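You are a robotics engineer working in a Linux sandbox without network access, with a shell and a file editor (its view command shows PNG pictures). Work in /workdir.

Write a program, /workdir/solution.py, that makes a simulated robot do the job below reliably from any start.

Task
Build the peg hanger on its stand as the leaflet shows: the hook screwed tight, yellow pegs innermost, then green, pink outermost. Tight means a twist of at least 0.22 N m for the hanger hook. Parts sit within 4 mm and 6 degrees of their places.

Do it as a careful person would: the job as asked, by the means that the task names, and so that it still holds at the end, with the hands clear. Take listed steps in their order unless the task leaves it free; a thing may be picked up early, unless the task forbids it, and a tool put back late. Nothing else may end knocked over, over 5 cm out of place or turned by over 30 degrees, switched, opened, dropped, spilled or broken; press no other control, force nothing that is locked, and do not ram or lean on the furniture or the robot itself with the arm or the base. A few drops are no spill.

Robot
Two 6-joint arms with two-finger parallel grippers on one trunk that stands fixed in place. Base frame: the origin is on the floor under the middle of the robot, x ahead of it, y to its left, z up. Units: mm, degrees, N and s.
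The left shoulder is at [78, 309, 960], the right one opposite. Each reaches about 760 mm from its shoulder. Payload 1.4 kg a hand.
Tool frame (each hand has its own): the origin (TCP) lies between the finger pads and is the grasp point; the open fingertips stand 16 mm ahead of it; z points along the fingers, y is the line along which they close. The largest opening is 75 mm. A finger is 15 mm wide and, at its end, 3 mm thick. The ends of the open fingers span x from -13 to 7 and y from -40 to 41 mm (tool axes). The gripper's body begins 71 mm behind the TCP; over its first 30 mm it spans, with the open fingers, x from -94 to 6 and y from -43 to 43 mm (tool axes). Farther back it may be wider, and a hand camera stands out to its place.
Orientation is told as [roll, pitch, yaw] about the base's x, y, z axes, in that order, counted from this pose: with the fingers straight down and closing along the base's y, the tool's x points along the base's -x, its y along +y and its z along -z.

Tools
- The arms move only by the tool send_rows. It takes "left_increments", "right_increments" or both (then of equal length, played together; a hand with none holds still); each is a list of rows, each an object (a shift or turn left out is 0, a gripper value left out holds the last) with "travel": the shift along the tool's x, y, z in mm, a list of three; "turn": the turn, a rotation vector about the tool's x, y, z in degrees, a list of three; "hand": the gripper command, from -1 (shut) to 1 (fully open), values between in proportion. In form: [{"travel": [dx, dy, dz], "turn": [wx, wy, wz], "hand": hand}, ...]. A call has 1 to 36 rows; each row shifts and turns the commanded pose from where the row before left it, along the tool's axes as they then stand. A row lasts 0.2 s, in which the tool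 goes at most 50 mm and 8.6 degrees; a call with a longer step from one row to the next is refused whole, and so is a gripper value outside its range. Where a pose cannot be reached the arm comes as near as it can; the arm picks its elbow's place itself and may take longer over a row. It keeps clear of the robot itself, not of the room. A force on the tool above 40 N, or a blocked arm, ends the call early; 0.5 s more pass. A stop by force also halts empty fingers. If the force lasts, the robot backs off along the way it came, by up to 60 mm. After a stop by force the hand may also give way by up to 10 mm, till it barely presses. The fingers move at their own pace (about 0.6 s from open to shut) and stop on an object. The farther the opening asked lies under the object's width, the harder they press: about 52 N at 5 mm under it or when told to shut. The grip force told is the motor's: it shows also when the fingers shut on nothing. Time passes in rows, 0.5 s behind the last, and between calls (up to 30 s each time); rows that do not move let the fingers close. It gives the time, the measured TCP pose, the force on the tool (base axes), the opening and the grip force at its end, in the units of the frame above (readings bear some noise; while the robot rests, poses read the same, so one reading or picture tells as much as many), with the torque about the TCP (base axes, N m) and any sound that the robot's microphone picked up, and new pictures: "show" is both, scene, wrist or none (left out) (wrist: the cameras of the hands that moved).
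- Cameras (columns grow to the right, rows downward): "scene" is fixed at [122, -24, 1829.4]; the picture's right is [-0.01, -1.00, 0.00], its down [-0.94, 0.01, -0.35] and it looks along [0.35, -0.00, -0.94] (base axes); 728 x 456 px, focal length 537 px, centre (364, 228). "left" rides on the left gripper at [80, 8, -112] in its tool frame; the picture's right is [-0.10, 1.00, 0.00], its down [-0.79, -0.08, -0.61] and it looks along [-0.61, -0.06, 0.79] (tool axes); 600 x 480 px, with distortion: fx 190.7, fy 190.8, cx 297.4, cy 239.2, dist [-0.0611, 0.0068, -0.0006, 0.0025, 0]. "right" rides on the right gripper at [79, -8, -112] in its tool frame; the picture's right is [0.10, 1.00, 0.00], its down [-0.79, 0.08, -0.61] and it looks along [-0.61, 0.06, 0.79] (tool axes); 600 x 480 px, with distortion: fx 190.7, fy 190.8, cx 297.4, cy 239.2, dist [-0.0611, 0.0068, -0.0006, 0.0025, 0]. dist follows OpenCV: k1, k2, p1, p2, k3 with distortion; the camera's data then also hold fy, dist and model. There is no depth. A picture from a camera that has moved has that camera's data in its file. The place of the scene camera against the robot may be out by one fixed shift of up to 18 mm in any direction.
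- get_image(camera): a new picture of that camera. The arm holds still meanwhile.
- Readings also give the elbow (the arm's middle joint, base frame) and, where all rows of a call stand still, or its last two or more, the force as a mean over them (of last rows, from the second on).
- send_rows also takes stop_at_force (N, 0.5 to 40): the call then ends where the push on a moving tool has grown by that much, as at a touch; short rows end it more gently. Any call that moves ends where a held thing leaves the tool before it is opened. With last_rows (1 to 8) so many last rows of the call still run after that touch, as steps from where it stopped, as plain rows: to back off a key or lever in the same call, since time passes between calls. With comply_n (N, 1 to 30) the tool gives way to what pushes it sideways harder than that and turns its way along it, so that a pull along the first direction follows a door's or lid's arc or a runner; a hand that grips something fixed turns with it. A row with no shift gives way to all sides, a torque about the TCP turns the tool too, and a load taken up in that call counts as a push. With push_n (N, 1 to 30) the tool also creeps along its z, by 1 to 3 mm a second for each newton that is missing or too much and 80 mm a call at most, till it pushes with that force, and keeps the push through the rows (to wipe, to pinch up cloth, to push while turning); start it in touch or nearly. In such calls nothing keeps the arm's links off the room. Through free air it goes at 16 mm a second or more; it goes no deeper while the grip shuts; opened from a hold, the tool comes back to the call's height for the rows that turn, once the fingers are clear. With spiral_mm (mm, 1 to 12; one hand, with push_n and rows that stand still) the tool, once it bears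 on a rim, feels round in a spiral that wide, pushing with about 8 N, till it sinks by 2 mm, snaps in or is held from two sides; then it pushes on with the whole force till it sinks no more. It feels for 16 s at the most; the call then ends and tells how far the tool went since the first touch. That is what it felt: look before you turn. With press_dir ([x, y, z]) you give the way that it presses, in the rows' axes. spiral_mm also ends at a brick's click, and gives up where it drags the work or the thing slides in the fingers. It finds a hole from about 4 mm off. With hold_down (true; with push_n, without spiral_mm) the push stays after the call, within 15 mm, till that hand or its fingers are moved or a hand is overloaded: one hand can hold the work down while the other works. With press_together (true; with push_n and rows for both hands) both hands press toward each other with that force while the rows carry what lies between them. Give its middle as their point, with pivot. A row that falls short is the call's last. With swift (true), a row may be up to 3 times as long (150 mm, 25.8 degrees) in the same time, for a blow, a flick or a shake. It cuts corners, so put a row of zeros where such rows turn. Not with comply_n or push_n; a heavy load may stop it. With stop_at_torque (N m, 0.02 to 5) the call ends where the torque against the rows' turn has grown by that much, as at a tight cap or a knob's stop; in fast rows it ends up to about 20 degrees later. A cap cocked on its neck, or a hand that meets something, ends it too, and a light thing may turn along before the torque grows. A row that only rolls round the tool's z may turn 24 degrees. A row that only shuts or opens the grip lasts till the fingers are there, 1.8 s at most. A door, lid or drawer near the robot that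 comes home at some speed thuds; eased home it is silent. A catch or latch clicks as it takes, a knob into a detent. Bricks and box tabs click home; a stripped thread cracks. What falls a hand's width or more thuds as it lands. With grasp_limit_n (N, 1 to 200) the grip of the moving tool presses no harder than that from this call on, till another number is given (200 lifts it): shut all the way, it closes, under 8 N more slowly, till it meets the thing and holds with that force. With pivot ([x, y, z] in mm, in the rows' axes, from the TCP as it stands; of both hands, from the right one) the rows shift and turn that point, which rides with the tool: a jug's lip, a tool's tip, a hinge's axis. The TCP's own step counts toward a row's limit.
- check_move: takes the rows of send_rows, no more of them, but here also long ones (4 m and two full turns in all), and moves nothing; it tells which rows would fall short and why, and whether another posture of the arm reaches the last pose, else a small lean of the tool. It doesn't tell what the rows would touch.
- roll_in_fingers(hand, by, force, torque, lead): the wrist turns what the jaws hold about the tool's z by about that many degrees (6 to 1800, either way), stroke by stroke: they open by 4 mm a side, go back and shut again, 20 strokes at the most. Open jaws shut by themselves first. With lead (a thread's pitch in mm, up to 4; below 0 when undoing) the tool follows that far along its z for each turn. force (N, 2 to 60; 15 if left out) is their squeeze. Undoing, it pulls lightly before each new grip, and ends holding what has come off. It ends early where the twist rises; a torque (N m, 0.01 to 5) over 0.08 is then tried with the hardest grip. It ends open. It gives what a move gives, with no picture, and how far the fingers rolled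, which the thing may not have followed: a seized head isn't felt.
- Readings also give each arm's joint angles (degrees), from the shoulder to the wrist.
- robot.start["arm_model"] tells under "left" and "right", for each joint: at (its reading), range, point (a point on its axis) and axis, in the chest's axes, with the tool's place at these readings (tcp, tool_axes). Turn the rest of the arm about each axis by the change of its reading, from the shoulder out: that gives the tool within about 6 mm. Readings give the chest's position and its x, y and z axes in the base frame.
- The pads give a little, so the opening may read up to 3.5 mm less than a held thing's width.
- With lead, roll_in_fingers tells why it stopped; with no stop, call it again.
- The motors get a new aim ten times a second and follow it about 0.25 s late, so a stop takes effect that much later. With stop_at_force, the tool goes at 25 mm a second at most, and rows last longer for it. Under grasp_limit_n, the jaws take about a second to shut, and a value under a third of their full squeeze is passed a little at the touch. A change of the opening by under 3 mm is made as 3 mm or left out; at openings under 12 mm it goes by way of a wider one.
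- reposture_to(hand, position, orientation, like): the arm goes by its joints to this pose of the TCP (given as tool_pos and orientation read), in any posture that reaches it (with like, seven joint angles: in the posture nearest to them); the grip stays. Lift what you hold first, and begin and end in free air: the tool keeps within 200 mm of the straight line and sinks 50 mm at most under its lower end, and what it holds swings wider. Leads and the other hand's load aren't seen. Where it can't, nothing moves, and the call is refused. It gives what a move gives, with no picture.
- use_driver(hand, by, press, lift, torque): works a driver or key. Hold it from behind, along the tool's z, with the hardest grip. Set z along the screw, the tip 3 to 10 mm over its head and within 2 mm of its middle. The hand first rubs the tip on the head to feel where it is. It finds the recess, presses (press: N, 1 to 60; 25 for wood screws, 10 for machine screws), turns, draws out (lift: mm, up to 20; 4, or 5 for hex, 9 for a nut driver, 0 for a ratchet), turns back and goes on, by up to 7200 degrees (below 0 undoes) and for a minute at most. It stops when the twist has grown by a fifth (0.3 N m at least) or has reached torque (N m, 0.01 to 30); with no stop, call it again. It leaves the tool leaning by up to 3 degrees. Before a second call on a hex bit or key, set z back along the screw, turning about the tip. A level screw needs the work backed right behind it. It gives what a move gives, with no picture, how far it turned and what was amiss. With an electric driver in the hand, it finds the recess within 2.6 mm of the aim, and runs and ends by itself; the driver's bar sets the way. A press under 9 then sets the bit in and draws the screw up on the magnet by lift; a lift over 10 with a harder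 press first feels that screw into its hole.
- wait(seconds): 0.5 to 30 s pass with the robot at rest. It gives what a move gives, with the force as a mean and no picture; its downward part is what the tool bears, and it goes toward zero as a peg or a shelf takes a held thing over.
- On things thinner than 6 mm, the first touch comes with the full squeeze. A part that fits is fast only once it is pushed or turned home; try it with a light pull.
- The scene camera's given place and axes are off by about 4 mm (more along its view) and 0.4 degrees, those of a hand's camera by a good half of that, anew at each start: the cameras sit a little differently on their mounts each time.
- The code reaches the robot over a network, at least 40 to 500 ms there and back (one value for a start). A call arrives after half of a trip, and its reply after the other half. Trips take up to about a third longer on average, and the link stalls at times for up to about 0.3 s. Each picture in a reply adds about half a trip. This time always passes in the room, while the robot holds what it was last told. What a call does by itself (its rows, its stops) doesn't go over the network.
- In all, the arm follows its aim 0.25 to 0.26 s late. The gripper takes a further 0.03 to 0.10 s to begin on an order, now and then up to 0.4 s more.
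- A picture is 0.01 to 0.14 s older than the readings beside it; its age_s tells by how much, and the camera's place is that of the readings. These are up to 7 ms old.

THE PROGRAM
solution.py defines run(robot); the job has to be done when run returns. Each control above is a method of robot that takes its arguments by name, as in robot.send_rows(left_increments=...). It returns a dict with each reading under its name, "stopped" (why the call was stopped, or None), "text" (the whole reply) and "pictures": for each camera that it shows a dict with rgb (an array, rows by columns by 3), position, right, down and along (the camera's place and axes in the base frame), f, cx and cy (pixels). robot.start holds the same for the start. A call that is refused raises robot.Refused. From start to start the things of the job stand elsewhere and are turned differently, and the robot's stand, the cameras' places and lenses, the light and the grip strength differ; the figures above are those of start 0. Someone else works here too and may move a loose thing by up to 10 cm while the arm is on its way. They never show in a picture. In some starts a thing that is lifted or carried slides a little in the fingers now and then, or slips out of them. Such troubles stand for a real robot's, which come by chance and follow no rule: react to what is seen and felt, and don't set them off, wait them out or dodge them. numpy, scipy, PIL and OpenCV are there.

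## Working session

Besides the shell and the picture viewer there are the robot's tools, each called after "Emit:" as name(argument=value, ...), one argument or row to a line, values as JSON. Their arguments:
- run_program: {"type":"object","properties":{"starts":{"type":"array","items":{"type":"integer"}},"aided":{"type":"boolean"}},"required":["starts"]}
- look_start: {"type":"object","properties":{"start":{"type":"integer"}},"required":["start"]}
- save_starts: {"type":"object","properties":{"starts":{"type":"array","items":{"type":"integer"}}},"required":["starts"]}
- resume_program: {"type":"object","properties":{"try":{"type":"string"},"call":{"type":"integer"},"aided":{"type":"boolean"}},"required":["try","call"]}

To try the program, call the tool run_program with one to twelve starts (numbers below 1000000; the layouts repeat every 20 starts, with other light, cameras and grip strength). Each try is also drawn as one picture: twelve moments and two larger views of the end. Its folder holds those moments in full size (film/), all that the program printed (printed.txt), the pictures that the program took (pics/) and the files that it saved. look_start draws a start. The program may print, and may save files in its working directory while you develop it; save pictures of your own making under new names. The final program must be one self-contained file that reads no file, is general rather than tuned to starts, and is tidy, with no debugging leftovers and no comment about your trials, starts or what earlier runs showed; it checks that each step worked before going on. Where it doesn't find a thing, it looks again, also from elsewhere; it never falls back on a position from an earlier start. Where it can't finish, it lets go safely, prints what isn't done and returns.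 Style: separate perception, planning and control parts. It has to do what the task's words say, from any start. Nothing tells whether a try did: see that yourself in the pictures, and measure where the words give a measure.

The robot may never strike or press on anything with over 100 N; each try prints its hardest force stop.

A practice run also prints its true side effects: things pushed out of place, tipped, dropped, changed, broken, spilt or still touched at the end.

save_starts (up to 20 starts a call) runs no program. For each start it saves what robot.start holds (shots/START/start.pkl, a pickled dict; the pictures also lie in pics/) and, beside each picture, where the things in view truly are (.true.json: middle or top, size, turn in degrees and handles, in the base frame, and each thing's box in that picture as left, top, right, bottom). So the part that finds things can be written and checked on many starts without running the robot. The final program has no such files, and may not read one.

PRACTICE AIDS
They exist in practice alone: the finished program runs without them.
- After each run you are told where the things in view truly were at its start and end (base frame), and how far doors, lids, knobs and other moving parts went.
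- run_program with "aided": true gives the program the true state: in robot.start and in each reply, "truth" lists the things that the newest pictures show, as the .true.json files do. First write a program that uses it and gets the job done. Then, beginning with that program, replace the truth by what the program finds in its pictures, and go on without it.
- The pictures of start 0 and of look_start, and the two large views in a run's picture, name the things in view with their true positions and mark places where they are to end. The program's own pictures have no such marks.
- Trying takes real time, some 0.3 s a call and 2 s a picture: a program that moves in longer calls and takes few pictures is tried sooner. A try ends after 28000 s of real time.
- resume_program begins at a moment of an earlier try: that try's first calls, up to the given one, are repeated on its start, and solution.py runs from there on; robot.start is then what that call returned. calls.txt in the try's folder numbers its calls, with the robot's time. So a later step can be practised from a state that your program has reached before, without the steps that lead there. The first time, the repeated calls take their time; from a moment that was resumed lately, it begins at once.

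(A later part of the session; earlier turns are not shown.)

```bash
cd /workdir && wc -l src/*.py && cat src/a_geometry.py src/b_parts.py
```

```text
   316 src/a_geometry.py
   131 src/b_parts.py
   324 src/c_perception.py
   408 src/d_world.py
   386 src/e_planning.py
   171 src/f_control.py
   574 src/g_job.py
  2310 total
"""Builds the peg hanger on its stand: hub, four arms, hook, then the pegs by colour.

Lengths are in mm and angles in degrees.  A pose is a 4 x 4 matrix.  A twist is a shift
and a rotation vector, both along the outer frame's axes and about the body's own origin.
"""
import collections
import functools
import itertools
from dataclasses import dataclass, field

import cv2
import numpy as np
from scipy.spatial import ConvexHull, cKDTree
from scipy.spatial.transform import Rotation

# ======================================================================================
# Geometry
# ======================================================================================

X, Y, Z = np.eye(3)
RAD = np.pi / 180


def rot(vector):
    return Rotation.from_rotvec(np.asarray(vector, float) * RAD).as_matrix()


def pose(rotation=np.eye(3), position=(0, 0, 0)):
    matrix = np.eye(4)
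    matrix[:3, :3], matrix[:3, 3] = rotation, position
    return matrix


def at(x=0.0, y=0.0, z=0.0, yaw=0.0):
    return pose(rot(yaw * Z), (x, y, z))


def inverse(matrix):
    return pose(matrix[:3, :3].T, -matrix[:3, :3].T @ matrix[:3, 3])


def apply(matrix, points):
    return points @ matrix[:3, :3].T + matrix[:3, 3]


def nudge(matrix, twist):
    return pose(rot(twist[3:]) @ matrix[:3, :3], matrix[:3, 3] + twist[:3])


def shifted(matrix, shift):
    return pose(matrix[:3, :3], matrix[:3, 3] + shift)


def between(start, end):
    """The twist that takes start to end."""
    turn = Rotation.from_matrix(end[:3, :3] @ start[:3, :3].T).as_rotvec() / RAD
    return np.r_[end[:3, 3] - start[:3, 3], turn]


def carried(offset):
    """Maps a body's twist to the twist of a point fixed to it at this offset."""
    matrix = np.eye(6)
    matrix[:3, 3:] = np.cross(np.eye(3), offset).T * RAD
    return matrix


def turned(matrix):
    """Maps a twist along a frame's own axes to the outer axes."""
    return np.kron(np.eye(2), matrix[:3, :3])


def norm(vectors):
    return np.linalg.norm(vectors, axis=-1)


def unit(vectors):
    return vectors / np.maximum(norm(vectors), 1e-9)[..., None]


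def facing(direction, position=(0, 0, 0)):
    """A pose whose z axis is the given direction."""
    z = unit(np.asarray(direction, float))
    x = unit(np.cross(Y if abs(z[1]) < 0.9 else X, z))
    return pose(np.c_[x, np.cross(z, x), z], position)


def nearest_rotation(matrix):
    u, _, vt = np.linalg.svd(matrix)
    return u @ vt


def yaw_of(matrix):
    return np.arctan2(matrix[1, 0] - matrix[0, 1], matrix[0, 0] + matrix[1, 1]) / RAD


def swung(matrix, centre, angle):
    """The pose turned about an upright axis."""
    return at(*centre, angle) @ at(*-centre) @ matrix


def lean(matrix):
    """Degrees between a pose's z axis and the vertical."""
    return np.arccos(np.clip(matrix[2, 2], -1, 1)) / RAD


def dashes(start, end, step):
    """Points and tangents spread along a line."""
    count = max(1, int(norm(end - start) / step))
    points = start + np.outer(np.arange(1, count + 1) / (count + 1), end - start)
    return points, np.tile(unit(end - start), (count, 1))


class Solid:
    """A convex solid: what lies behind all its planes, less its holes."""

    def __init__(self, corners, holes=()):
        self.corners, self.holes = np.asarray(corners, float), holes
        hull = ConvexHull(self.corners)
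        self.planes = np.unique(hull.equations.round(5), axis=0)
        self.sharp, self.soft = [], []
        for facet, corner in itertools.product(range(len(hull.simplices)), range(3)):
            other = hull.neighbors[facet, corner]
            sides = hull.equations[[facet, other]]
            flatness = sides[0, :3] @ sides[1, :3]
            if other > facet and flatness < 0.9999:
                ends = self.corners[np.delete(hull.simplices[facet], corner)]
                (self.sharp if flatness < 0.9 else self.soft).append((ends, sides))

    def distance(self, points):
        return (points @ self.planes[:, :3].T + self.planes[:, 3]).max(-1)

    def span(self, eye, rays, grow):
        """Where along each ray it enters and leaves the solid."""
        slope = rays @ self.planes[:, :3].T
        slope[np.abs(slope) < 1e-9] = 1e-9
        reach = (grow - self.planes[:, :3] @ eye - self.planes[:, 3]) / slope
        return np.where(slope < 0, reach, -1e9).max(1), np.where(slope > 0, reach, 1e9).min(1)

    def hides(self, eye, rays, grow):
        enter, leave = self.span(eye, rays, grow)
        enter, leave = np.maximum(enter, 0), np.minimum(leave, 1)
        hidden = leave > enter
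        for hole in self.holes if hidden.any() else ():
            start, end = hole.span(eye, rays, 0.05 - grow)
            hidden &= (start > enter) | (end < leave)
        return hidden

    def creases(self, step):
        return [dashes(*ends, step) for ends, _ in self.sharp]

    def flanks(self, eye, step):
        """The soft edges along which the eye grazes the solid."""
        return [dashes(*ends, step) for ends, sides in self.soft if np.prod(sides[:, :3] @ eye + sides[:, 3]) < 0]


class Cylinder(Solid):
    def __init__(self, radius, bottom, top, frame=np.eye(4), holes=()):
        self.radius, self.ends, self.frame, self.holes = radius, (bottom, top), frame, holes
        self.origin, self.axis = frame[:3, 3], frame[:3, 2]
        level = self.axis @ self.origin
        self.planes = np.array([[*self.axis, -top - level], [*-self.axis, bottom + level]])
        self.corners = np.vstack([points for points, _ in self.creases(radius / 3)])

    def across(self, vectors):
        return vectors - (vectors @ self.axis)[..., None] * self.axis

    def distance(self, points):
        return np.maximum(super().distance(points), norm(self.across(points - self.origin)) - self.radius)

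    def span(self, eye, rays, grow):
        enter, leave = super().span(eye, rays, grow)
        eye, rays = self.across(eye - self.origin), self.across(rays)
        a, b = (rays ** 2).sum(1) + 1e-12, rays @ eye
        root = np.sqrt(np.maximum(b * b - a * (eye @ eye - (self.radius + grow) ** 2), 0))
        return np.maximum(enter, (-b - root) / a), np.minimum(leave, (-b + root) / a)

    def creases(self, step):
        count = max(12, int(2 * np.pi * self.radius / step))
        angle = (np.arange(count) + 0.5) * 2 * np.pi / count
        outward = np.c_[np.cos(angle), np.sin(angle), np.zeros(count)]
        for z in self.ends:
            yield apply(self.frame, self.radius * outward + z * Z), np.cross(Z, outward) @ self.frame[:3, :3].T

    def flanks(self, eye, step):
        """The two lines along which the eye grazes the cylinder."""
        toward = self.across(eye - self.origin)
        angle = np.arccos(min(1, self.radius / (norm(toward) + 1e-9))) / RAD
        feet = self.origin + self.radius * rot(np.outer((-angle, angle), self.axis)) @ unit(toward)
        return [dashes(*(foot + z * self.axis for z in self.ends), step) for foot in feet]


def box(xs, ys, zs, frame=np.eye(4), holes=()):
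    return Solid(apply(frame, np.array(list(itertools.product(xs, ys, zs)), float)), holes)


def cone(*levels):
    """A round solid from the radius at each of its heights."""
    return Solid([rot(yaw * Z) @ (radius, 0, z) for radius, z in levels for yaw in range(0, 360, 20)])


def both(half):
    return -half, half


class Body:
    """A union of solids, with its edges and clouds of points on and within it."""

    def __init__(self, solids, step=2.5):
        self.solids, self.step = solids, step
        self.corners = np.vstack([solid.corners for solid in solids])
        self.centre = (self.corners.min(0) + self.corners.max(0)) / 2
        self.radius = norm(self.corners - self.centre).max()

    def distance(self, points):
        """Roughly how far each point lies outside; holes count as filled."""
        return np.min([solid.distance(points) for solid in self.solids], axis=0)

    def depth(self, points):
        return np.max([np.min([-solid.distance(points)] + [hole.distance(points) for hole in solid.holes], axis=0)
                       for solid in self.solids], axis=0)

    def hides(self, eye, points, grow):
        return np.any([solid.hides(eye, points - eye, grow) for solid in self.solids], axis=0)

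    def sample(self):
        """Keeps those creases of the solids that are still creases of their union."""
        lines = [line for solid in self.solids for piece in (solid, *solid.holes) for line in piece.creases(self.step)]
        points, tangents = map(np.vstack, zip(*lines))
        u = unit(np.cross(tangents, (0.31, 0.53, 0.79)))
        angles = np.arange(24) * np.pi / 12
        filled = np.mean([self.depth(points + 0.3 * (np.cos(a) * u + np.sin(a) * np.cross(tangents, u))) > 0
                          for a in angles], axis=0)
        sharp = np.abs(np.abs(filled - 0.5) - 0.28) < 0.2
        self.edge_points, self.edge_tangents = points[sharp], tangents[sharp]
        grid = []
        for solid in self.solids:
            axes = [np.linspace(low + 0.01, high - 0.01, int((high - low) / (2 * self.step)) + 3)
                    for low, high in zip(solid.corners.min(0), solid.corners.max(0))]
            grid.append(np.stack(np.meshgrid(*axes), -1).reshape(-1, 3))
        grid = np.vstack(grid)
        depth = self.depth(grid)
        self.cloud = np.vstack([self.edge_points, grid[(depth > 0) & (depth < 1.5 * self.step)]])
        self.core = np.random.default_rng(0).permutation(grid[depth > 0.8])[:60]
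        return self

    def outline(self, eye):
        lines = [line for solid in self.solids for line in solid.flanks(eye, self.step)]
        return map(np.vstack, zip((self.edge_points, self.edge_tangents), *lines))


class Linkage:
    """Kinematics of one arm: a swivel, three parallel hinges and a two-axis wrist."""
    JOINTS = [0, 1, 3, 4, 5, 6]
    SQUARE = np.array([0.0, 0, 90, 0, 90, 0])
    STRAIGHT_ELBOW = 28.0

    def __init__(self, model, chest):
        self.limits = np.array(model["range"], float)[self.JOINTS]
        self.limits[2, 0] = self.STRAIGHT_ELBOW
        self.zero = np.array(model["at"])[self.JOINTS]
        self.points = np.array(model["point"])[self.JOINTS] + chest
        self.axes = unit(np.array(model["axis"])[self.JOINTS])
        self.tool = pose(nearest_rotation(np.array(model["tool_axes"]).T), np.array(model["tcp"]) + chest)
        tool, self.points, axes = self.chain(self.SQUARE)
        self.zero, self.axes, self.tool = self.SQUARE, axes.round(), pose(tool[:3, :3].round(), tool[:3, 3])
        self.points[:, 1] = self.tool[1, 3] = self.points[:, 1].mean()
        self.points[4, 2] = self.points[5, 2] = self.points[3, 2]
        self.points[2, 0] = self.points[1, 0]
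        self.base = self.points[0]
        self.signs = (self.axes * [-Z, Y, Y, Y, Z, -X]).sum(1)

    def chain(self, joints):
        """The tool's pose, and a point on and the direction of each joint's axis."""
        motion, points, axes = np.eye(4), [], []
        for point, axis, turn in zip(self.points, self.axes, rot(self.axes * (joints - self.zero)[:, None])):
            points.append(apply(motion, point))
            axes.append(motion[:3, :3] @ axis)
            motion = motion @ pose(turn, point - turn @ point)
        return motion @ self.tool, np.array(points), np.array(axes)

    def forward(self, joints):
        return self.chain(joints)[0]

    def jacobian(self, joints):
        tool, points, axes = self.chain(joints)
        return np.vstack([np.cross(axes, tool[:3, 3] - points).T * RAD, axes.T])

    def backward(self, tools):
        """Joint angles for one pose or many; beyond reach, the elbow's angle runs on below straight."""
        base, shoulder, elbow, hinge, wrist, _ = self.points
        rotation = tools[..., :3, :3] @ self.tool[:3, :3].T
        centre = tools[..., :3, 3] + rotation @ (wrist - self.tool[:3, 3]) - base
        swivel = np.arctan2(centre[..., 1], centre[..., 0])
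        cos, sin = np.cos(swivel)[..., None], np.sin(swivel)[..., None]
        radial = cos * rotation[..., 0, :] + sin * rotation[..., 1, :]
        sideways = cos * rotation[..., 1, :] - sin * rotation[..., 0, :]
        pitch = np.arctan2(-rotation[..., 2, 0], radial[..., 0])
        link = wrist[0] - hinge[0]
        out = norm(centre[..., :2]) - link * np.cos(pitch) - (shoulder - base)[0]
        up = centre[..., 2] + link * np.sin(pitch) - (shoulder - base)[2]
        upper, fore = norm(elbow - shoulder), norm(hinge - elbow)
        cosine = (out ** 2 + up ** 2 - upper ** 2 - fore ** 2) / (2 * upper * fore)
        bend = np.arccos(np.clip(cosine, -1, 1))
        raised = np.arctan2(out, up) - np.arctan2(fore * np.sin(bend), upper + fore * np.cos(bend))
        folded = bend + np.arcsin((hinge - elbow)[2] / fore) - np.maximum(cosine - 1, 0)
        angles = np.stack([-swivel, raised, folded, (pitch - raised - folded + 1.5 * np.pi) % (2 * np.pi) - np.pi,
                           np.arccos(np.clip(-sideways[..., 0], -1, 1)),
                           np.arctan2(sideways[..., 2], sideways[..., 1])], -1) / RAD
        return self.SQUARE + self.signs * (angles - self.SQUARE)

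    def within(self, joints, margin):
        return np.clip(joints, self.limits[:, 0] + margin, self.limits[:, 1] - margin)

    def room(self, joints):
        """Degrees left to the nearest joint limit."""
        return np.minimum(joints - self.limits[:, 0], self.limits[:, 1] - joints).min(-1)


# ======================================================================================
# Shapes of the things and of the robot
# ======================================================================================

TABLE = 740.0
TABLE_AREA = np.array([[320.0, -560.0], [900.0, 560.0]])
POST_TOP, TENON_TOP = 85.5, 98.4
HUB_TOP, STUD_TOP = 27.7, 51.5
SOCKET = 17.5
ARM_THICK, TONGUE, TONGUE_END = 9.2, -70.5, -29.0
RINGS = (-20.0, 20.0, 60.0)
RAIL_TOP, RACK_TOP = 26.8, 90.0
PEG_HEAD, PEG_HANDLES, PEG_LENGTH = 13.2, 39.5, 92.0
HOOK_EYE, HOOK_HOME, THREAD_PITCH = 52.5, HUB_TOP + ARM_THICK, 2.5
RACK_HOLES = [(x, y) for x in (-50, 0, 50) for y in (-69, -23, 23, 69)]
PEG_COLOURS = ("yellow", "green", "pink")


@dataclass(eq=False)
class Part:
    """A kind of thing: its shape, over how many degrees its heading may differ when it stands right,
    how it may rest (the right way first), and the other poses in which it looks much the same."""
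    name: str
    body: Body
    headings: float
    rests: list = field(default_factory=lambda: [np.eye(4)])
    lookalikes: list = ()

    def stances(self, rest, step):
        """The ways in which it may be turned while it rests so."""
        span = self.headings if rest[2, :3] @ self.rests[0][2, :3] > 0.95 else 360
        return [at(yaw=yaw) @ rest for yaw in np.arange(-span / 2, span / 2, step)]


def lying(body, *downs):
    """The poses in which a body lies on the table with about these of its directions downward."""
    planes = ConvexHull(body.corners).equations
    centre = body.core.mean(0)
    feet = centre - (planes[:, :3] @ centre + planes[:, 3])[:, None] * planes[:, :3]
    stable = planes[(feet @ planes[:, :3].T + planes[:, 3]).max(1) < 0.3]
    faces = [stable[(stable[:, :3] @ down).argmax()] for down in downs]
    return [pose(Rotation.align_vectors(-Z, face[:3])[0].as_matrix(), -face[3] * Z) for face in faces]


TENON = Part("tenon", Body([box(both(7.85), both(7.85), (POST_TOP - 0.5, TENON_TOP))], 1.5).sample(), 90)


def stand_part():
    return Part("stand", Body([Cylinder(49.6, 0, 11.2), Cylinder(16.2, 11, POST_TOP), *TENON.body.solids]).sample(), 90)


def hub_part():
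    sockets = [box((SOCKET - 4.15, SOCKET + 4.15), both(6.25), (4, HUB_TOP + 1), at(yaw=yaw))
               for yaw in range(0, 360, 90)]
    body = Body([box(both(26), both(26), (0, HUB_TOP), holes=sockets), Cylinder(4.7, HUB_TOP - 1, STUD_TOP)]).sample()
    return Part("hub", body, 90, lying(body, -Z, X, X + 1.2 * Z))


def arm_part():
    flat = (-ARM_THICK, 0)
    rings = [Cylinder(14.9, *flat, at(x), [Cylinder(9.25, -ARM_THICK - 0.1, 0.1, at(x))]) for x in RINGS]
    necks = [box((x + 11, x + 29), both(6.95), flat) for x in RINGS[:2]]
    bar = box((-75, RINGS[0] - 10), both(9.85), flat)
    tongue = box((TONGUE - 3.9, TONGUE + 3.9), both(5.9), (TONGUE_END, -1))
    body = Body(rings + necks + [bar, tongue]).sample()
    return Part("arm", body, 360, lying(body, -Z, Y, -Y, Y - 0.45 * Z, -Y - 0.45 * Z, Z), [at(yaw=180), at(2 * RINGS[1], yaw=180)])


def hook_part():
    upright = pose(rot(90 * X), (0, 0, HOOK_EYE))
    mouth = Solid([(x, y, z + HOOK_EYE) for x, z in ((0, 0), (-40, -8), (-40, -40), (0, -40)) for y in both(3.85)])
    eye = Cylinder(22, *both(3.75), upright, [Cylinder(15, *both(3.85), upright), mouth])
    body = Body([Cylinder(26, 0, 4.8), Cylinder(14.2, 4, 20), Cylinder(4.3, 19, 33), eye]).sample()
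    return Part("hook", body, 360, lying(body, -Z, Y + 0.3 * Z, 0.3 * Z - Y, X, -X), [at(yaw=180)])


def peg_part():
    profile = ((7.3, -PEG_HANDLES), (5.4, -PEG_HANDLES), (2.2, -62), (-0.1, -66), (-0.1, -68), (5.5, -68))
    handles = [Solid([(x, side * y, z) for x in both(4) for y, z in profile]) for side in (-1, 1)]
    jaws = Solid([(x, y, z) for x in both(4) for half, z in ((5.5, -67.9), (5.5, -80), (2.8, -PEG_LENGTH)) for y in both(half)])
    knob = [Cylinder(11.1, -PEG_HEAD, 0), Cylinder(8.9, -21, -PEG_HEAD + 1), cone((8.8, -20.9), (1.9, -28))]
    body = Body([*knob, Cylinder(1.9, -52, -22), *handles, jaws]).sample()
    return Part("peg", body, 360, lying(body, X, X + Y, Y, Y - X))


def rack_part():
    legs = [box(both(75), (95.4, 104.6), (0, RACK_TOP), at(yaw=yaw)) for yaw in (0, 180)]
    return Part("rack", Body([box(both(75), both(104.6), (RACK_TOP - 8, RACK_TOP))] + legs, 4).sample(), 180)


def rails_part():
    rails = [box((x - 4.8, x + 4.8), both(100), (0, RAIL_TOP)) for x in (-46, 40)]
    ties = [box((-46, 40), (y - 4, y + 4), (0, 8)) for y in both(96)]
    return Part("rails", Body(rails + ties).sample(), 360)


def leaflet_part():
    return Part("leaflet", Body([box((0, 298), both(210.5), (-2, 0))], 5).sample(), 100, [pose(rot(-56.5 * Y), (0, 0, 3))])


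STAND, HUB, ARM, HOOK, PEG = stand_part(), hub_part(), arm_part(), hook_part(), peg_part()
RACK, RAILS, LEAFLET = rack_part(), rails_part(), leaflet_part()

FINGER_TIP = ((6, 16, 3), (-7, 16, 3), (-17, 4, 5), (-35, -18, 9), (5.5, -18, 10), (5.5, 0, 7))
FINGER_ROOT = ((-35, -18, 9), (5.5, -18, 10), (5.5, -62, 25), (-55, -33, 10), (-55, -62, 25))
FINGER_HEEL = ((-55, -33, 10), (-95, -47, 6), (-95, -62, 12), (-55, -62, 25))


def finger(side):
    """One finger with its pad in the plane y = 0; each corner is x, z and the thickness there."""
    return Body([Solid([(x, side * y, z) for x, z, thick in piece for y in (0, thick)])
                 for piece in (FINGER_TIP, FINGER_ROOT, FINGER_HEEL)])


FINGERS = {side: finger(side) for side in (-1, 1)}
PALM = Body([box((-94, 6), both(43), (-101, -66)), Cylinder(32, -205, -100, at(-44))])
CAMERA_POD = Body([box((74, 102), both(21), (-136, -106)), box((-20, 80), both(12), (-130, -112))])
UPPER_ARM = Body([Cylinder(48, -30, 300)])
WRIST = Body([Cylinder(48, -45, 85)])


def gripper(opening):
    """The bodies of a gripper, each with its pose in the tool frame."""
    return [(body, at(y=side * opening / 2)) for side, body in FINGERS.items()] + [(PALM, at()), (CAMERA_POD, at())]


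def links(points):
    """The bodies of an arm's links, given the points on its joints' axes."""
    return [(body, facing(points[i + 1] - points[i], points[i])) for i, body in ((1, UPPER_ARM), (2, UPPER_ARM), (3, WRIST))]
```

```bash
cd /workdir && cat src/c_perception.py
```

```text
# ======================================================================================
# Perception
# ======================================================================================

RANDOM = np.random.default_rng(0)
GOOD_FIT = 0.55
RESTING = np.array([1, 1, 0, 0, 0, 1.0])


def spread(shift, turn):
    return np.array([shift] * 3 + [turn] * 3, float)


class Edges:
    """The edges in an image and, for eight directions, how far each pixel is from one that faces that way."""

    def __init__(self, image):
        self.image, smooth = image, cv2.GaussianBlur(image, (0, 0), 0.9)
        gx, gy = cv2.Sobel(smooth, cv2.CV_32F, 1, 0), cv2.Sobel(smooth, cv2.CV_32F, 0, 1)
        channel = (gx * gx + gy * gy).argmax(2)[..., None]
        gx, gy = (np.take_along_axis(g, channel, 2)[..., 0] for g in (gx, gy))
        edges, angle = cv2.Canny(gx.astype(np.int16), gy.astype(np.int16), 22, 40, L2gradient=True) > 0, np.arctan2(gy, gx)
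        others = [~edges | (np.abs(np.sin(angle - k * np.pi / 8)) > 0.36) for k in range(8)]
        self.distance = np.stack([cv2.distanceTransform(other.astype(np.uint8), cv2.DIST_L2, 3) for other in others])

    def seek(self, pixels, normals, reach):
        """For each pixel, how far along its normal the likeliest edge lies, and whether there is one."""
        steps = np.arange(-reach - 1, reach + 1.01, 0.5)
        line = pixels[:, None] + steps[None, :, None] * normals[:, None]
        along = (normals[:, ::-1] * (1, -1))[:, None]
        profile = sum(cv2.remap(self.image, (line + side * along).astype(np.float32), None, cv2.INTER_CUBIC,
                                borderMode=cv2.BORDER_REPLICATE) for side in (-0.7, 0, 0.7)) / 3
        slope = norm(profile[:, 2:] - profile[:, :-2]) / np.sqrt(3)
        before, here, after, steps = slope[:, :-2], slope[:, 1:-1], slope[:, 2:], steps[2:-2]
        score = ((here >= before) & (here > after) & (here > 3)) * np.sqrt(here) * np.exp(-0.5 * (steps / (0.6 * reach)) ** 2)
        best = np.arange(len(pixels)), score.argmax(1)
        fine = 0.25 * (before - after)[best] / np.minimum((before - 2 * here + after)[best], -1e-6)
        return steps[best[1]] + fine, score[best] > 0


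class View:
    """One picture with its lens, its edges and its colours; it is placed once a thing on the table was measured in it."""

    def __init__(self, camera, picture):
        self.camera, self.placed = camera, False
        self.image = picture["rgb"].astype(np.float32)
        self.size = np.array(self.image.shape[1::-1])
        self.focal = np.array([picture["f"], picture.get("fy", picture["f"])])
        self.middle = np.array([picture["cx"], picture["cy"]]) - 0.5
        self.distortion = np.array(picture.get("dist", np.zeros(5)), float)
        axes = np.array([picture["right"], picture["down"], picture["along"]]).T
        self.told = self.pose = pose(nearest_rotation(axes), picture["position"])
        self.smooth = cv2.GaussianBlur(self.image, (0, 0), 0.9)
        self.colours = self.classify(self.table_colour())

    def project(self, points):
        local = apply(inverse(self.pose), points)
        flat = np.clip(local[..., :2] / np.maximum(local[..., 2:], 1), -2.2, 2.2)
        x, y = flat[..., 0], flat[..., 1]
        r = x * x + y * y
        k1, k2, p1, p2, k3 = self.distortion
        gain = 1 + r * (k1 + r * (k2 + r * k3))
        bent = [x * gain + 2 * p1 * x * y + p2 * (r + 2 * x * x), y * gain + p1 * (r + 2 * y * y) + 2 * p2 * x * y]
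        return np.stack(bent, -1) * self.focal + self.middle

    def shows(self, points):
        local, pixels = apply(inverse(self.pose), points), self.project(points)
        return ((local[..., 2] > 20) & (norm(local[..., :2]) < 2.1 * local[..., 2])
                & (pixels > 5).all(-1) & (pixels < self.size - 6).all(-1))

    def on_level(self, pixels, height):
        """Where the rays through these pixels meet a level plane; those that miss it go far off."""
        lens = np.array([[self.focal[0], 0, self.middle[0]], [0, self.focal[1], self.middle[1]], [0, 0, 1]])
        flat = cv2.undistortPointsIter(pixels.reshape(-1, 1, 2).astype(float), lens, self.distortion, None, None,
                                       (3, 30, 1e-8)).reshape(-1, 2)
        rays = np.c_[flat, np.ones(len(flat))] @ self.pose[:3, :3].T
        return self.pose[:3, 3] + rays * ((height - self.pose[2, 3]) / np.minimum(rays[:, 2], -1e-3))[:, None]

    def cells(self, points):
        """Row and column of each point."""
        pixels = np.clip(self.project(points) + 0.5, 0, self.size - 1).astype(int)
        return pixels[..., 1], pixels[..., 0]

    def edges(self):
        return Edges(self.image)

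    def hue_edges(self):
        """The edges with differences of hue made stronger: a white part may be just as bright as the table."""
        return Edges(self.image + 1.7 * cv2.GaussianBlur(self.image - self.image.mean(2, keepdims=True), (0, 0), 0.75))

    def table_colour(self):
        grid = np.stack(np.meshgrid(*np.linspace(*TABLE_AREA, 70).T, [TABLE]), -1).reshape(-1, 3)
        colours = self.smooth[self.cells(grid[self.shows(grid)])]
        red, green, blue = np.log(colours + 4).T
        beige = colours[(np.abs(red - green - 0.12) < 0.14) & (np.abs(blue - green + 0.3) < 0.17) & (green > 4)]
        return np.median(beige, axis=0) if len(beige) > 20 else np.array([160.0, 142, 110])

    def classify(self, table):
        """Masks of the parts' colours, judged against the table's so that the light drops out."""
        red, green, blue = np.moveaxis(np.log((self.smooth + 4) / (table + 4)), 2, 0)
        reddish, bluish = red - green, blue - green
        return {"blue": (reddish < -0.11) & (bluish > 0.34),
                "pink": (reddish > 0.28) & (bluish > 0.12),
                "green": (reddish < -0.3) & (bluish < 0.05),
                "yellow": (np.abs(reddish - 0.05) < 0.2) & (bluish < -0.45 - np.maximum(reddish - 0.12, 0) * 4),
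                "wood": (reddish > 0.15) & (bluish < 0.05) & (bluish > -0.65),
                "white": (np.abs(reddish + 0.03) < 0.11) & (np.abs(bluish - 0.17) < 0.115) & (green > -0.55)}


@dataclass
class Fit:
    """A part's pose in a picture; pull is the twist by which the guess held it back.

    Quality is the share of its edges that agree, seen the share that is in sight, and evidence their length.
    """
    pose: np.ndarray
    pull: np.ndarray
    covariance: np.ndarray
    quality: float
    seen: float
    evidence: float

    def beats(self, other, margin):
        return self.quality > other.quality + margin + 5 / self.evidence


@dataclass
class Features:
    """What a picture should show of a part, in the part's frame: edges, points within, and points just outside."""
    points: np.ndarray
    normals: np.ndarray
    weights: np.ndarray
    outer: np.ndarray
    core: np.ndarray
    halo: np.ndarray
    seen: float


def octant(normals):
    return np.round(np.arctan2(normals[..., 1], normals[..., 0]) * 8 / np.pi).astype(int) % 8


class Matcher:
    """Fits one part's shape to one picture, among bodies that may hide it."""

    def __init__(self, view, part, colour, screens, alike=()):
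        self.view, self.part, self.body, self.mask = view, part, part.body, view.colours[colour]
        self.eye, self.screens, self.alike = view.pose[:3, 3], screens, alike
        self.pale = colour == "white" and view.camera != "scene"
        self.edges = view.hue_edges if self.pale else view.edges

    def unhidden(self, points, screens=None):
        """Which of these points are in the picture and behind no other body."""
        clear = self.view.shows(points)
        rays = points - self.eye
        for body, place, grow in self.screens if screens is None else screens:
            centre = apply(place, body.centre) - self.eye
            nearest = np.clip(rays @ centre / (rays ** 2).sum(1), 0, 1)[:, None] * rays
            near = np.flatnonzero(clear & (norm(nearest - centre) < body.radius + grow))
            if len(near):
                back = inverse(place)
                clear[near] = ~body.hides(apply(back, self.eye), apply(back, points[near]), grow)
        return clear

    def features(self, place):
        eye = apply(inverse(place), self.eye)
        points, tangents = self.body.outline(eye)
        front = ~self.body.hides(eye, points, -0.15)
        points, tangents = points[front], tangents[front]
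        clear = self.unhidden(apply(place, points))
        points, tangents = points[clear], tangents[clear]
        run = self.view.project(apply(place, points + 0.1 * tangents)) - self.view.project(apply(place, points))
        weights = np.minimum(2, norm(run) * 10 * self.body.step / 3)
        core = self.body.core[self.unhidden(apply(place, self.body.core))]
        aside = unit(np.cross(points - eye, tangents)) * (norm(points - eye) * 3.5 / self.view.focal[0])[:, None]
        beyond = eye + 8 * (np.vstack([points + aside, points - aside]) - eye)
        outside = ~self.body.hides(eye, beyond, 0.7)
        beyond = RANDOM.permutation(beyond[outside])[:100]
        halo = eye + (beyond[self.unhidden(apply(place, beyond), self.alike)] - eye) / 8
        return Features(points, unit(run)[:, ::-1] * (-1, 1), weights, outside.reshape(2, -1).any(0), core, halo, clear.mean())

    def coloured(self, points):
        """The share of these points that show the part's colour."""
        return self.mask[self.view.cells(points)].sum(-1) / max(1, points.shape[-2])

    def search(self, place, covariance, features):
        """The best-looking pose within the given uncertainty, by repeated sampling."""
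        weights = features.weights
        some = RANDOM.choice(len(weights), min(len(weights), 90), replace=False, p=weights / weights.sum())
        direction = octant(features.normals[some])
        root = np.linalg.cholesky(covariance)
        blur = self.blur(place, covariance)
        draws = np.vstack([np.zeros(6), RANDOM.normal(size=(int(np.clip(150 * blur, 200, 2500)), 6))])
        for shrink in (0.4, 0.25, 0.15, 0.1, 0.06, 0.03):
            cap = np.clip(1.5 * blur * shrink, 2.5, 8)
            twists = draws @ root.T
            turns, origins = (rot(twists[:, 3:]) @ place[:3, :3]).transpose(0, 2, 1), place[:3, 3] + twists[:, None, :3]
            gaps = self.edges.distance[(direction, *self.view.cells(features.points[some] @ turns + origins))]
            cost = (np.minimum(gaps, cap).mean(1) / cap + 0.004 * (draws ** 2).sum(1)
                    + 0.5 * self.coloured(features.halo[:30] @ turns + origins)
                    - 0.5 * self.coloured(features.core[:24] @ turns + origins))
            best = draws[np.argsort(cost)[:15]]
            draws = np.vstack([best, np.repeat(best, 20, 0) + 1.3 * shrink * RANDOM.normal(size=(300, 6))])
        return nudge(place, root @ best[0])

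    def slopes(self, place, points):
        """Pixels of these points, and how they move with a twist of the part."""
        pixels = self.view.project(apply(place, points))
        moved = [self.view.project(apply(nudge(place, 0.01 * axis), points)) for axis in np.eye(6)]
        return pixels, np.stack([(other - pixels) / 0.01 for other in moved], -1)

    def blur(self, place, covariance):
        """The uncertainty in pixels."""
        slopes = self.slopes(place, self.body.core[:12])[1]
        return np.sqrt(np.einsum("nij,jk,nik->n", slopes, covariance, slopes).mean())

    def fit(self, guess, covariance):
        """The pose near a guess at which the edges agree best; None if too little is in sight."""
        place, features = guess, self.features(guess)
        covariance = covariance + 1e-4 * np.eye(6)
        if features.weights.sum() > 8 and self.blur(guess, covariance) > 1:
            place = self.search(guess, covariance, features)
            features = self.features(place)
        points, normals, weights = features.points, features.normals, features.weights
        if weights.sum() <= (8 if features.seen > 0.2 else 25):
            return None
        stiffness = np.linalg.inv(covariance)
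        for reach in (2.5, 2, 1.5, 1.5):
            pixels, slopes = self.slopes(place, points)
            offsets, found = self.edges.seek(pixels, normals, reach)
            slopes = np.einsum("ni,nij->nj", normals, slopes)
            step, drift = np.zeros(6), between(guess, place)
            for _ in range(4):
                trust = weights * found / (1 + ((offsets - slopes @ step) / (0.35 * reach)) ** 2) / 0.5 ** 2
                information = slopes.T @ (slopes * trust[:, None])
                step = np.linalg.solve(information + stiffness, slopes.T @ (trust * offsets) - stiffness @ drift)
            place = nudge(place, step)
        on_edge = self.edges.distance[(octant(normals), *self.view.cells(apply(place, points)))] < 1.5
        quality = np.average(on_edge & found & (np.abs(offsets - slopes @ step) < 0.9),
                             weights=weights * np.where(features.outer, 1, 0.35))
        if len(features.core) > 3:
            quality *= min(1, self.shade(place) + self.coloured(apply(place, features.core)))
        if len(features.halo) > 8:
            quality *= min(1, 1.2 - self.coloured(apply(place, features.halo)))
        information += 1e-3 * np.eye(6)
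        drift = between(guess, place)
        unbiased = np.linalg.solve(information, stiffness @ drift)
        return Fit(place, unbiased, np.linalg.inv(information) + self.shape_doubt(place), quality, features.seen, weights.sum())

    def shade(self, place):
        """How much a lack of the part's colour is forgiven: white turns grey in the shadow of a hand."""
        return np.interp(norm(place[:3, 3] - self.eye), (250, 350), (0.92, 0.75)) if self.pale else 0.5

    def unmistaken(self, fit):
        """The fit, or a clearly better one in a pose that looks much like it."""
        for place in [fit.pose @ other for other in self.part.lookalikes] if fit.quality < 0.8 else ():
            other = self.fit(place, self.leeway(place))
            if other and other.seen > 0.5 and other.evidence > 0.7 * fit.evidence and other.beats(fit, 0.04):
                fit = other
        return fit

    def contrast(self, place):
        """How sharply the picture changes across the part's edges if it has this pose."""
        features = self.features(place)
        pixels, aside = self.view.project(apply(place, features.points)), 0.7 * features.normals
        sides = cv2.remap(self.view.smooth, np.float32([pixels + aside, pixels - aside]), None, cv2.INTER_LINEAR)
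        return np.average(np.sqrt(norm(sides[0] - sides[1])), weights=features.weights)

    def shape_doubt(self, place):
        """Covariance that stays however many edges agree, as shading and shape shift them all alike."""
        ray = apply(place, self.body.centre) - self.eye
        pixel = norm(ray) / self.view.focal[0]
        sideways, turn = 0.12 + 0.2 * pixel, 0.002 + 0.3 * pixel / self.body.radius
        sigma = np.array([sideways, sideways, sideways + 0.7 * turn * norm(ray)] + [turn / RAD] * 3)
        root = carried(-place[:3, :3] @ self.body.centre) @ turned(facing(ray)) * sigma
        return root @ root.T

    def hunt(self, rests, slack, claimed, area, tries):
        """Fits of the part, about as it may rest, wherever its colour shows outside the claimed bodies; best first."""
        mask = cv2.morphologyEx(self.mask.astype(np.uint8), cv2.MORPH_OPEN, np.ones((2, 2)))
        pixels = np.argwhere(mask)[:, ::-1]
        guesses, scores = [], []
        for rest in rests if len(pixels) else ():
            middle = apply(rest, self.body.core).mean(0)
            spots = self.view.on_level(RANDOM.permutation(pixels)[:20000], TABLE + middle[2])
            spots = spots[((spots[:, :2] > area[0]) & (spots[:, :2] < area[1])).all(1)]
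            spots = spots[np.unique((spots[:, :2] // (self.body.radius / 9)), axis=0, return_index=True)[1]]
            spots = spots[self.unhidden(spots) & self.unhidden(2 * spots - self.eye, claimed)]
            spots = RANDOM.permutation(spots)[:500]
            for base in self.part.stances(shifted(rest, -middle), np.clip(800 / self.body.radius, 8, 20)) if len(spots) else ():
                scores.append(self.rough_scores(base, spots))
                guesses += [(base, spot) for spot in spots]
        fits, tried = [], []
        for index in np.argsort(-np.concatenate(scores))[:3000] if scores else ():
            guess = shifted(*guesses[index])
            marks = apply(guess, self.body.core[:8])
            if all(norm(marks - other).mean() > 0.35 * self.body.radius for other in tried):
                tried.append(marks)
                fits.append(self.fit(guess, self.leeway(guess) + np.diag(slack ** 2)))
                if len(tried) == tries:
                    break
        return sorted(map(self.unmistaken, filter(None, fits)), key=lambda fit: -fit.quality * min(1, 0.5 + fit.seen))

    def leeway(self, guess):
        """Covariance of a guess that comes from a hunt."""
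        scatter = RESTING * spread(self.body.radius / 9 + 2, 7) + spread(0.012 * norm(guess[:3, 3] - self.eye), 1)
        return np.diag(scatter ** 2)

    def rough_scores(self, base, spots):
        """How well colour and edges agree if the part, turned as base, lay at each of these spots."""
        eye = apply(inverse(shifted(base, np.median(spots, axis=0))), self.eye)
        points, tangents = self.body.outline(eye)
        some = RANDOM.permutation(len(points))[:140]
        some = some[~self.body.hides(eye, points[some], -0.15)]
        points = apply(base, points[some]) + spots[:, None]
        run = self.view.project(points + tangents[some] @ base[:3, :3].T) - self.view.project(points)
        direction = octant(run[..., ::-1] * (-1, 1))
        cap = np.maximum(3, self.view.focal[0] * self.body.radius / 6 / norm(spots - self.eye))[:, None]
        gaps = np.minimum(self.edges.distance[(direction, *self.view.cells(points))] / cap, 1).mean(1)
        return self.coloured(apply(base, self.body.core) + spots[:, None]) - gaps
```

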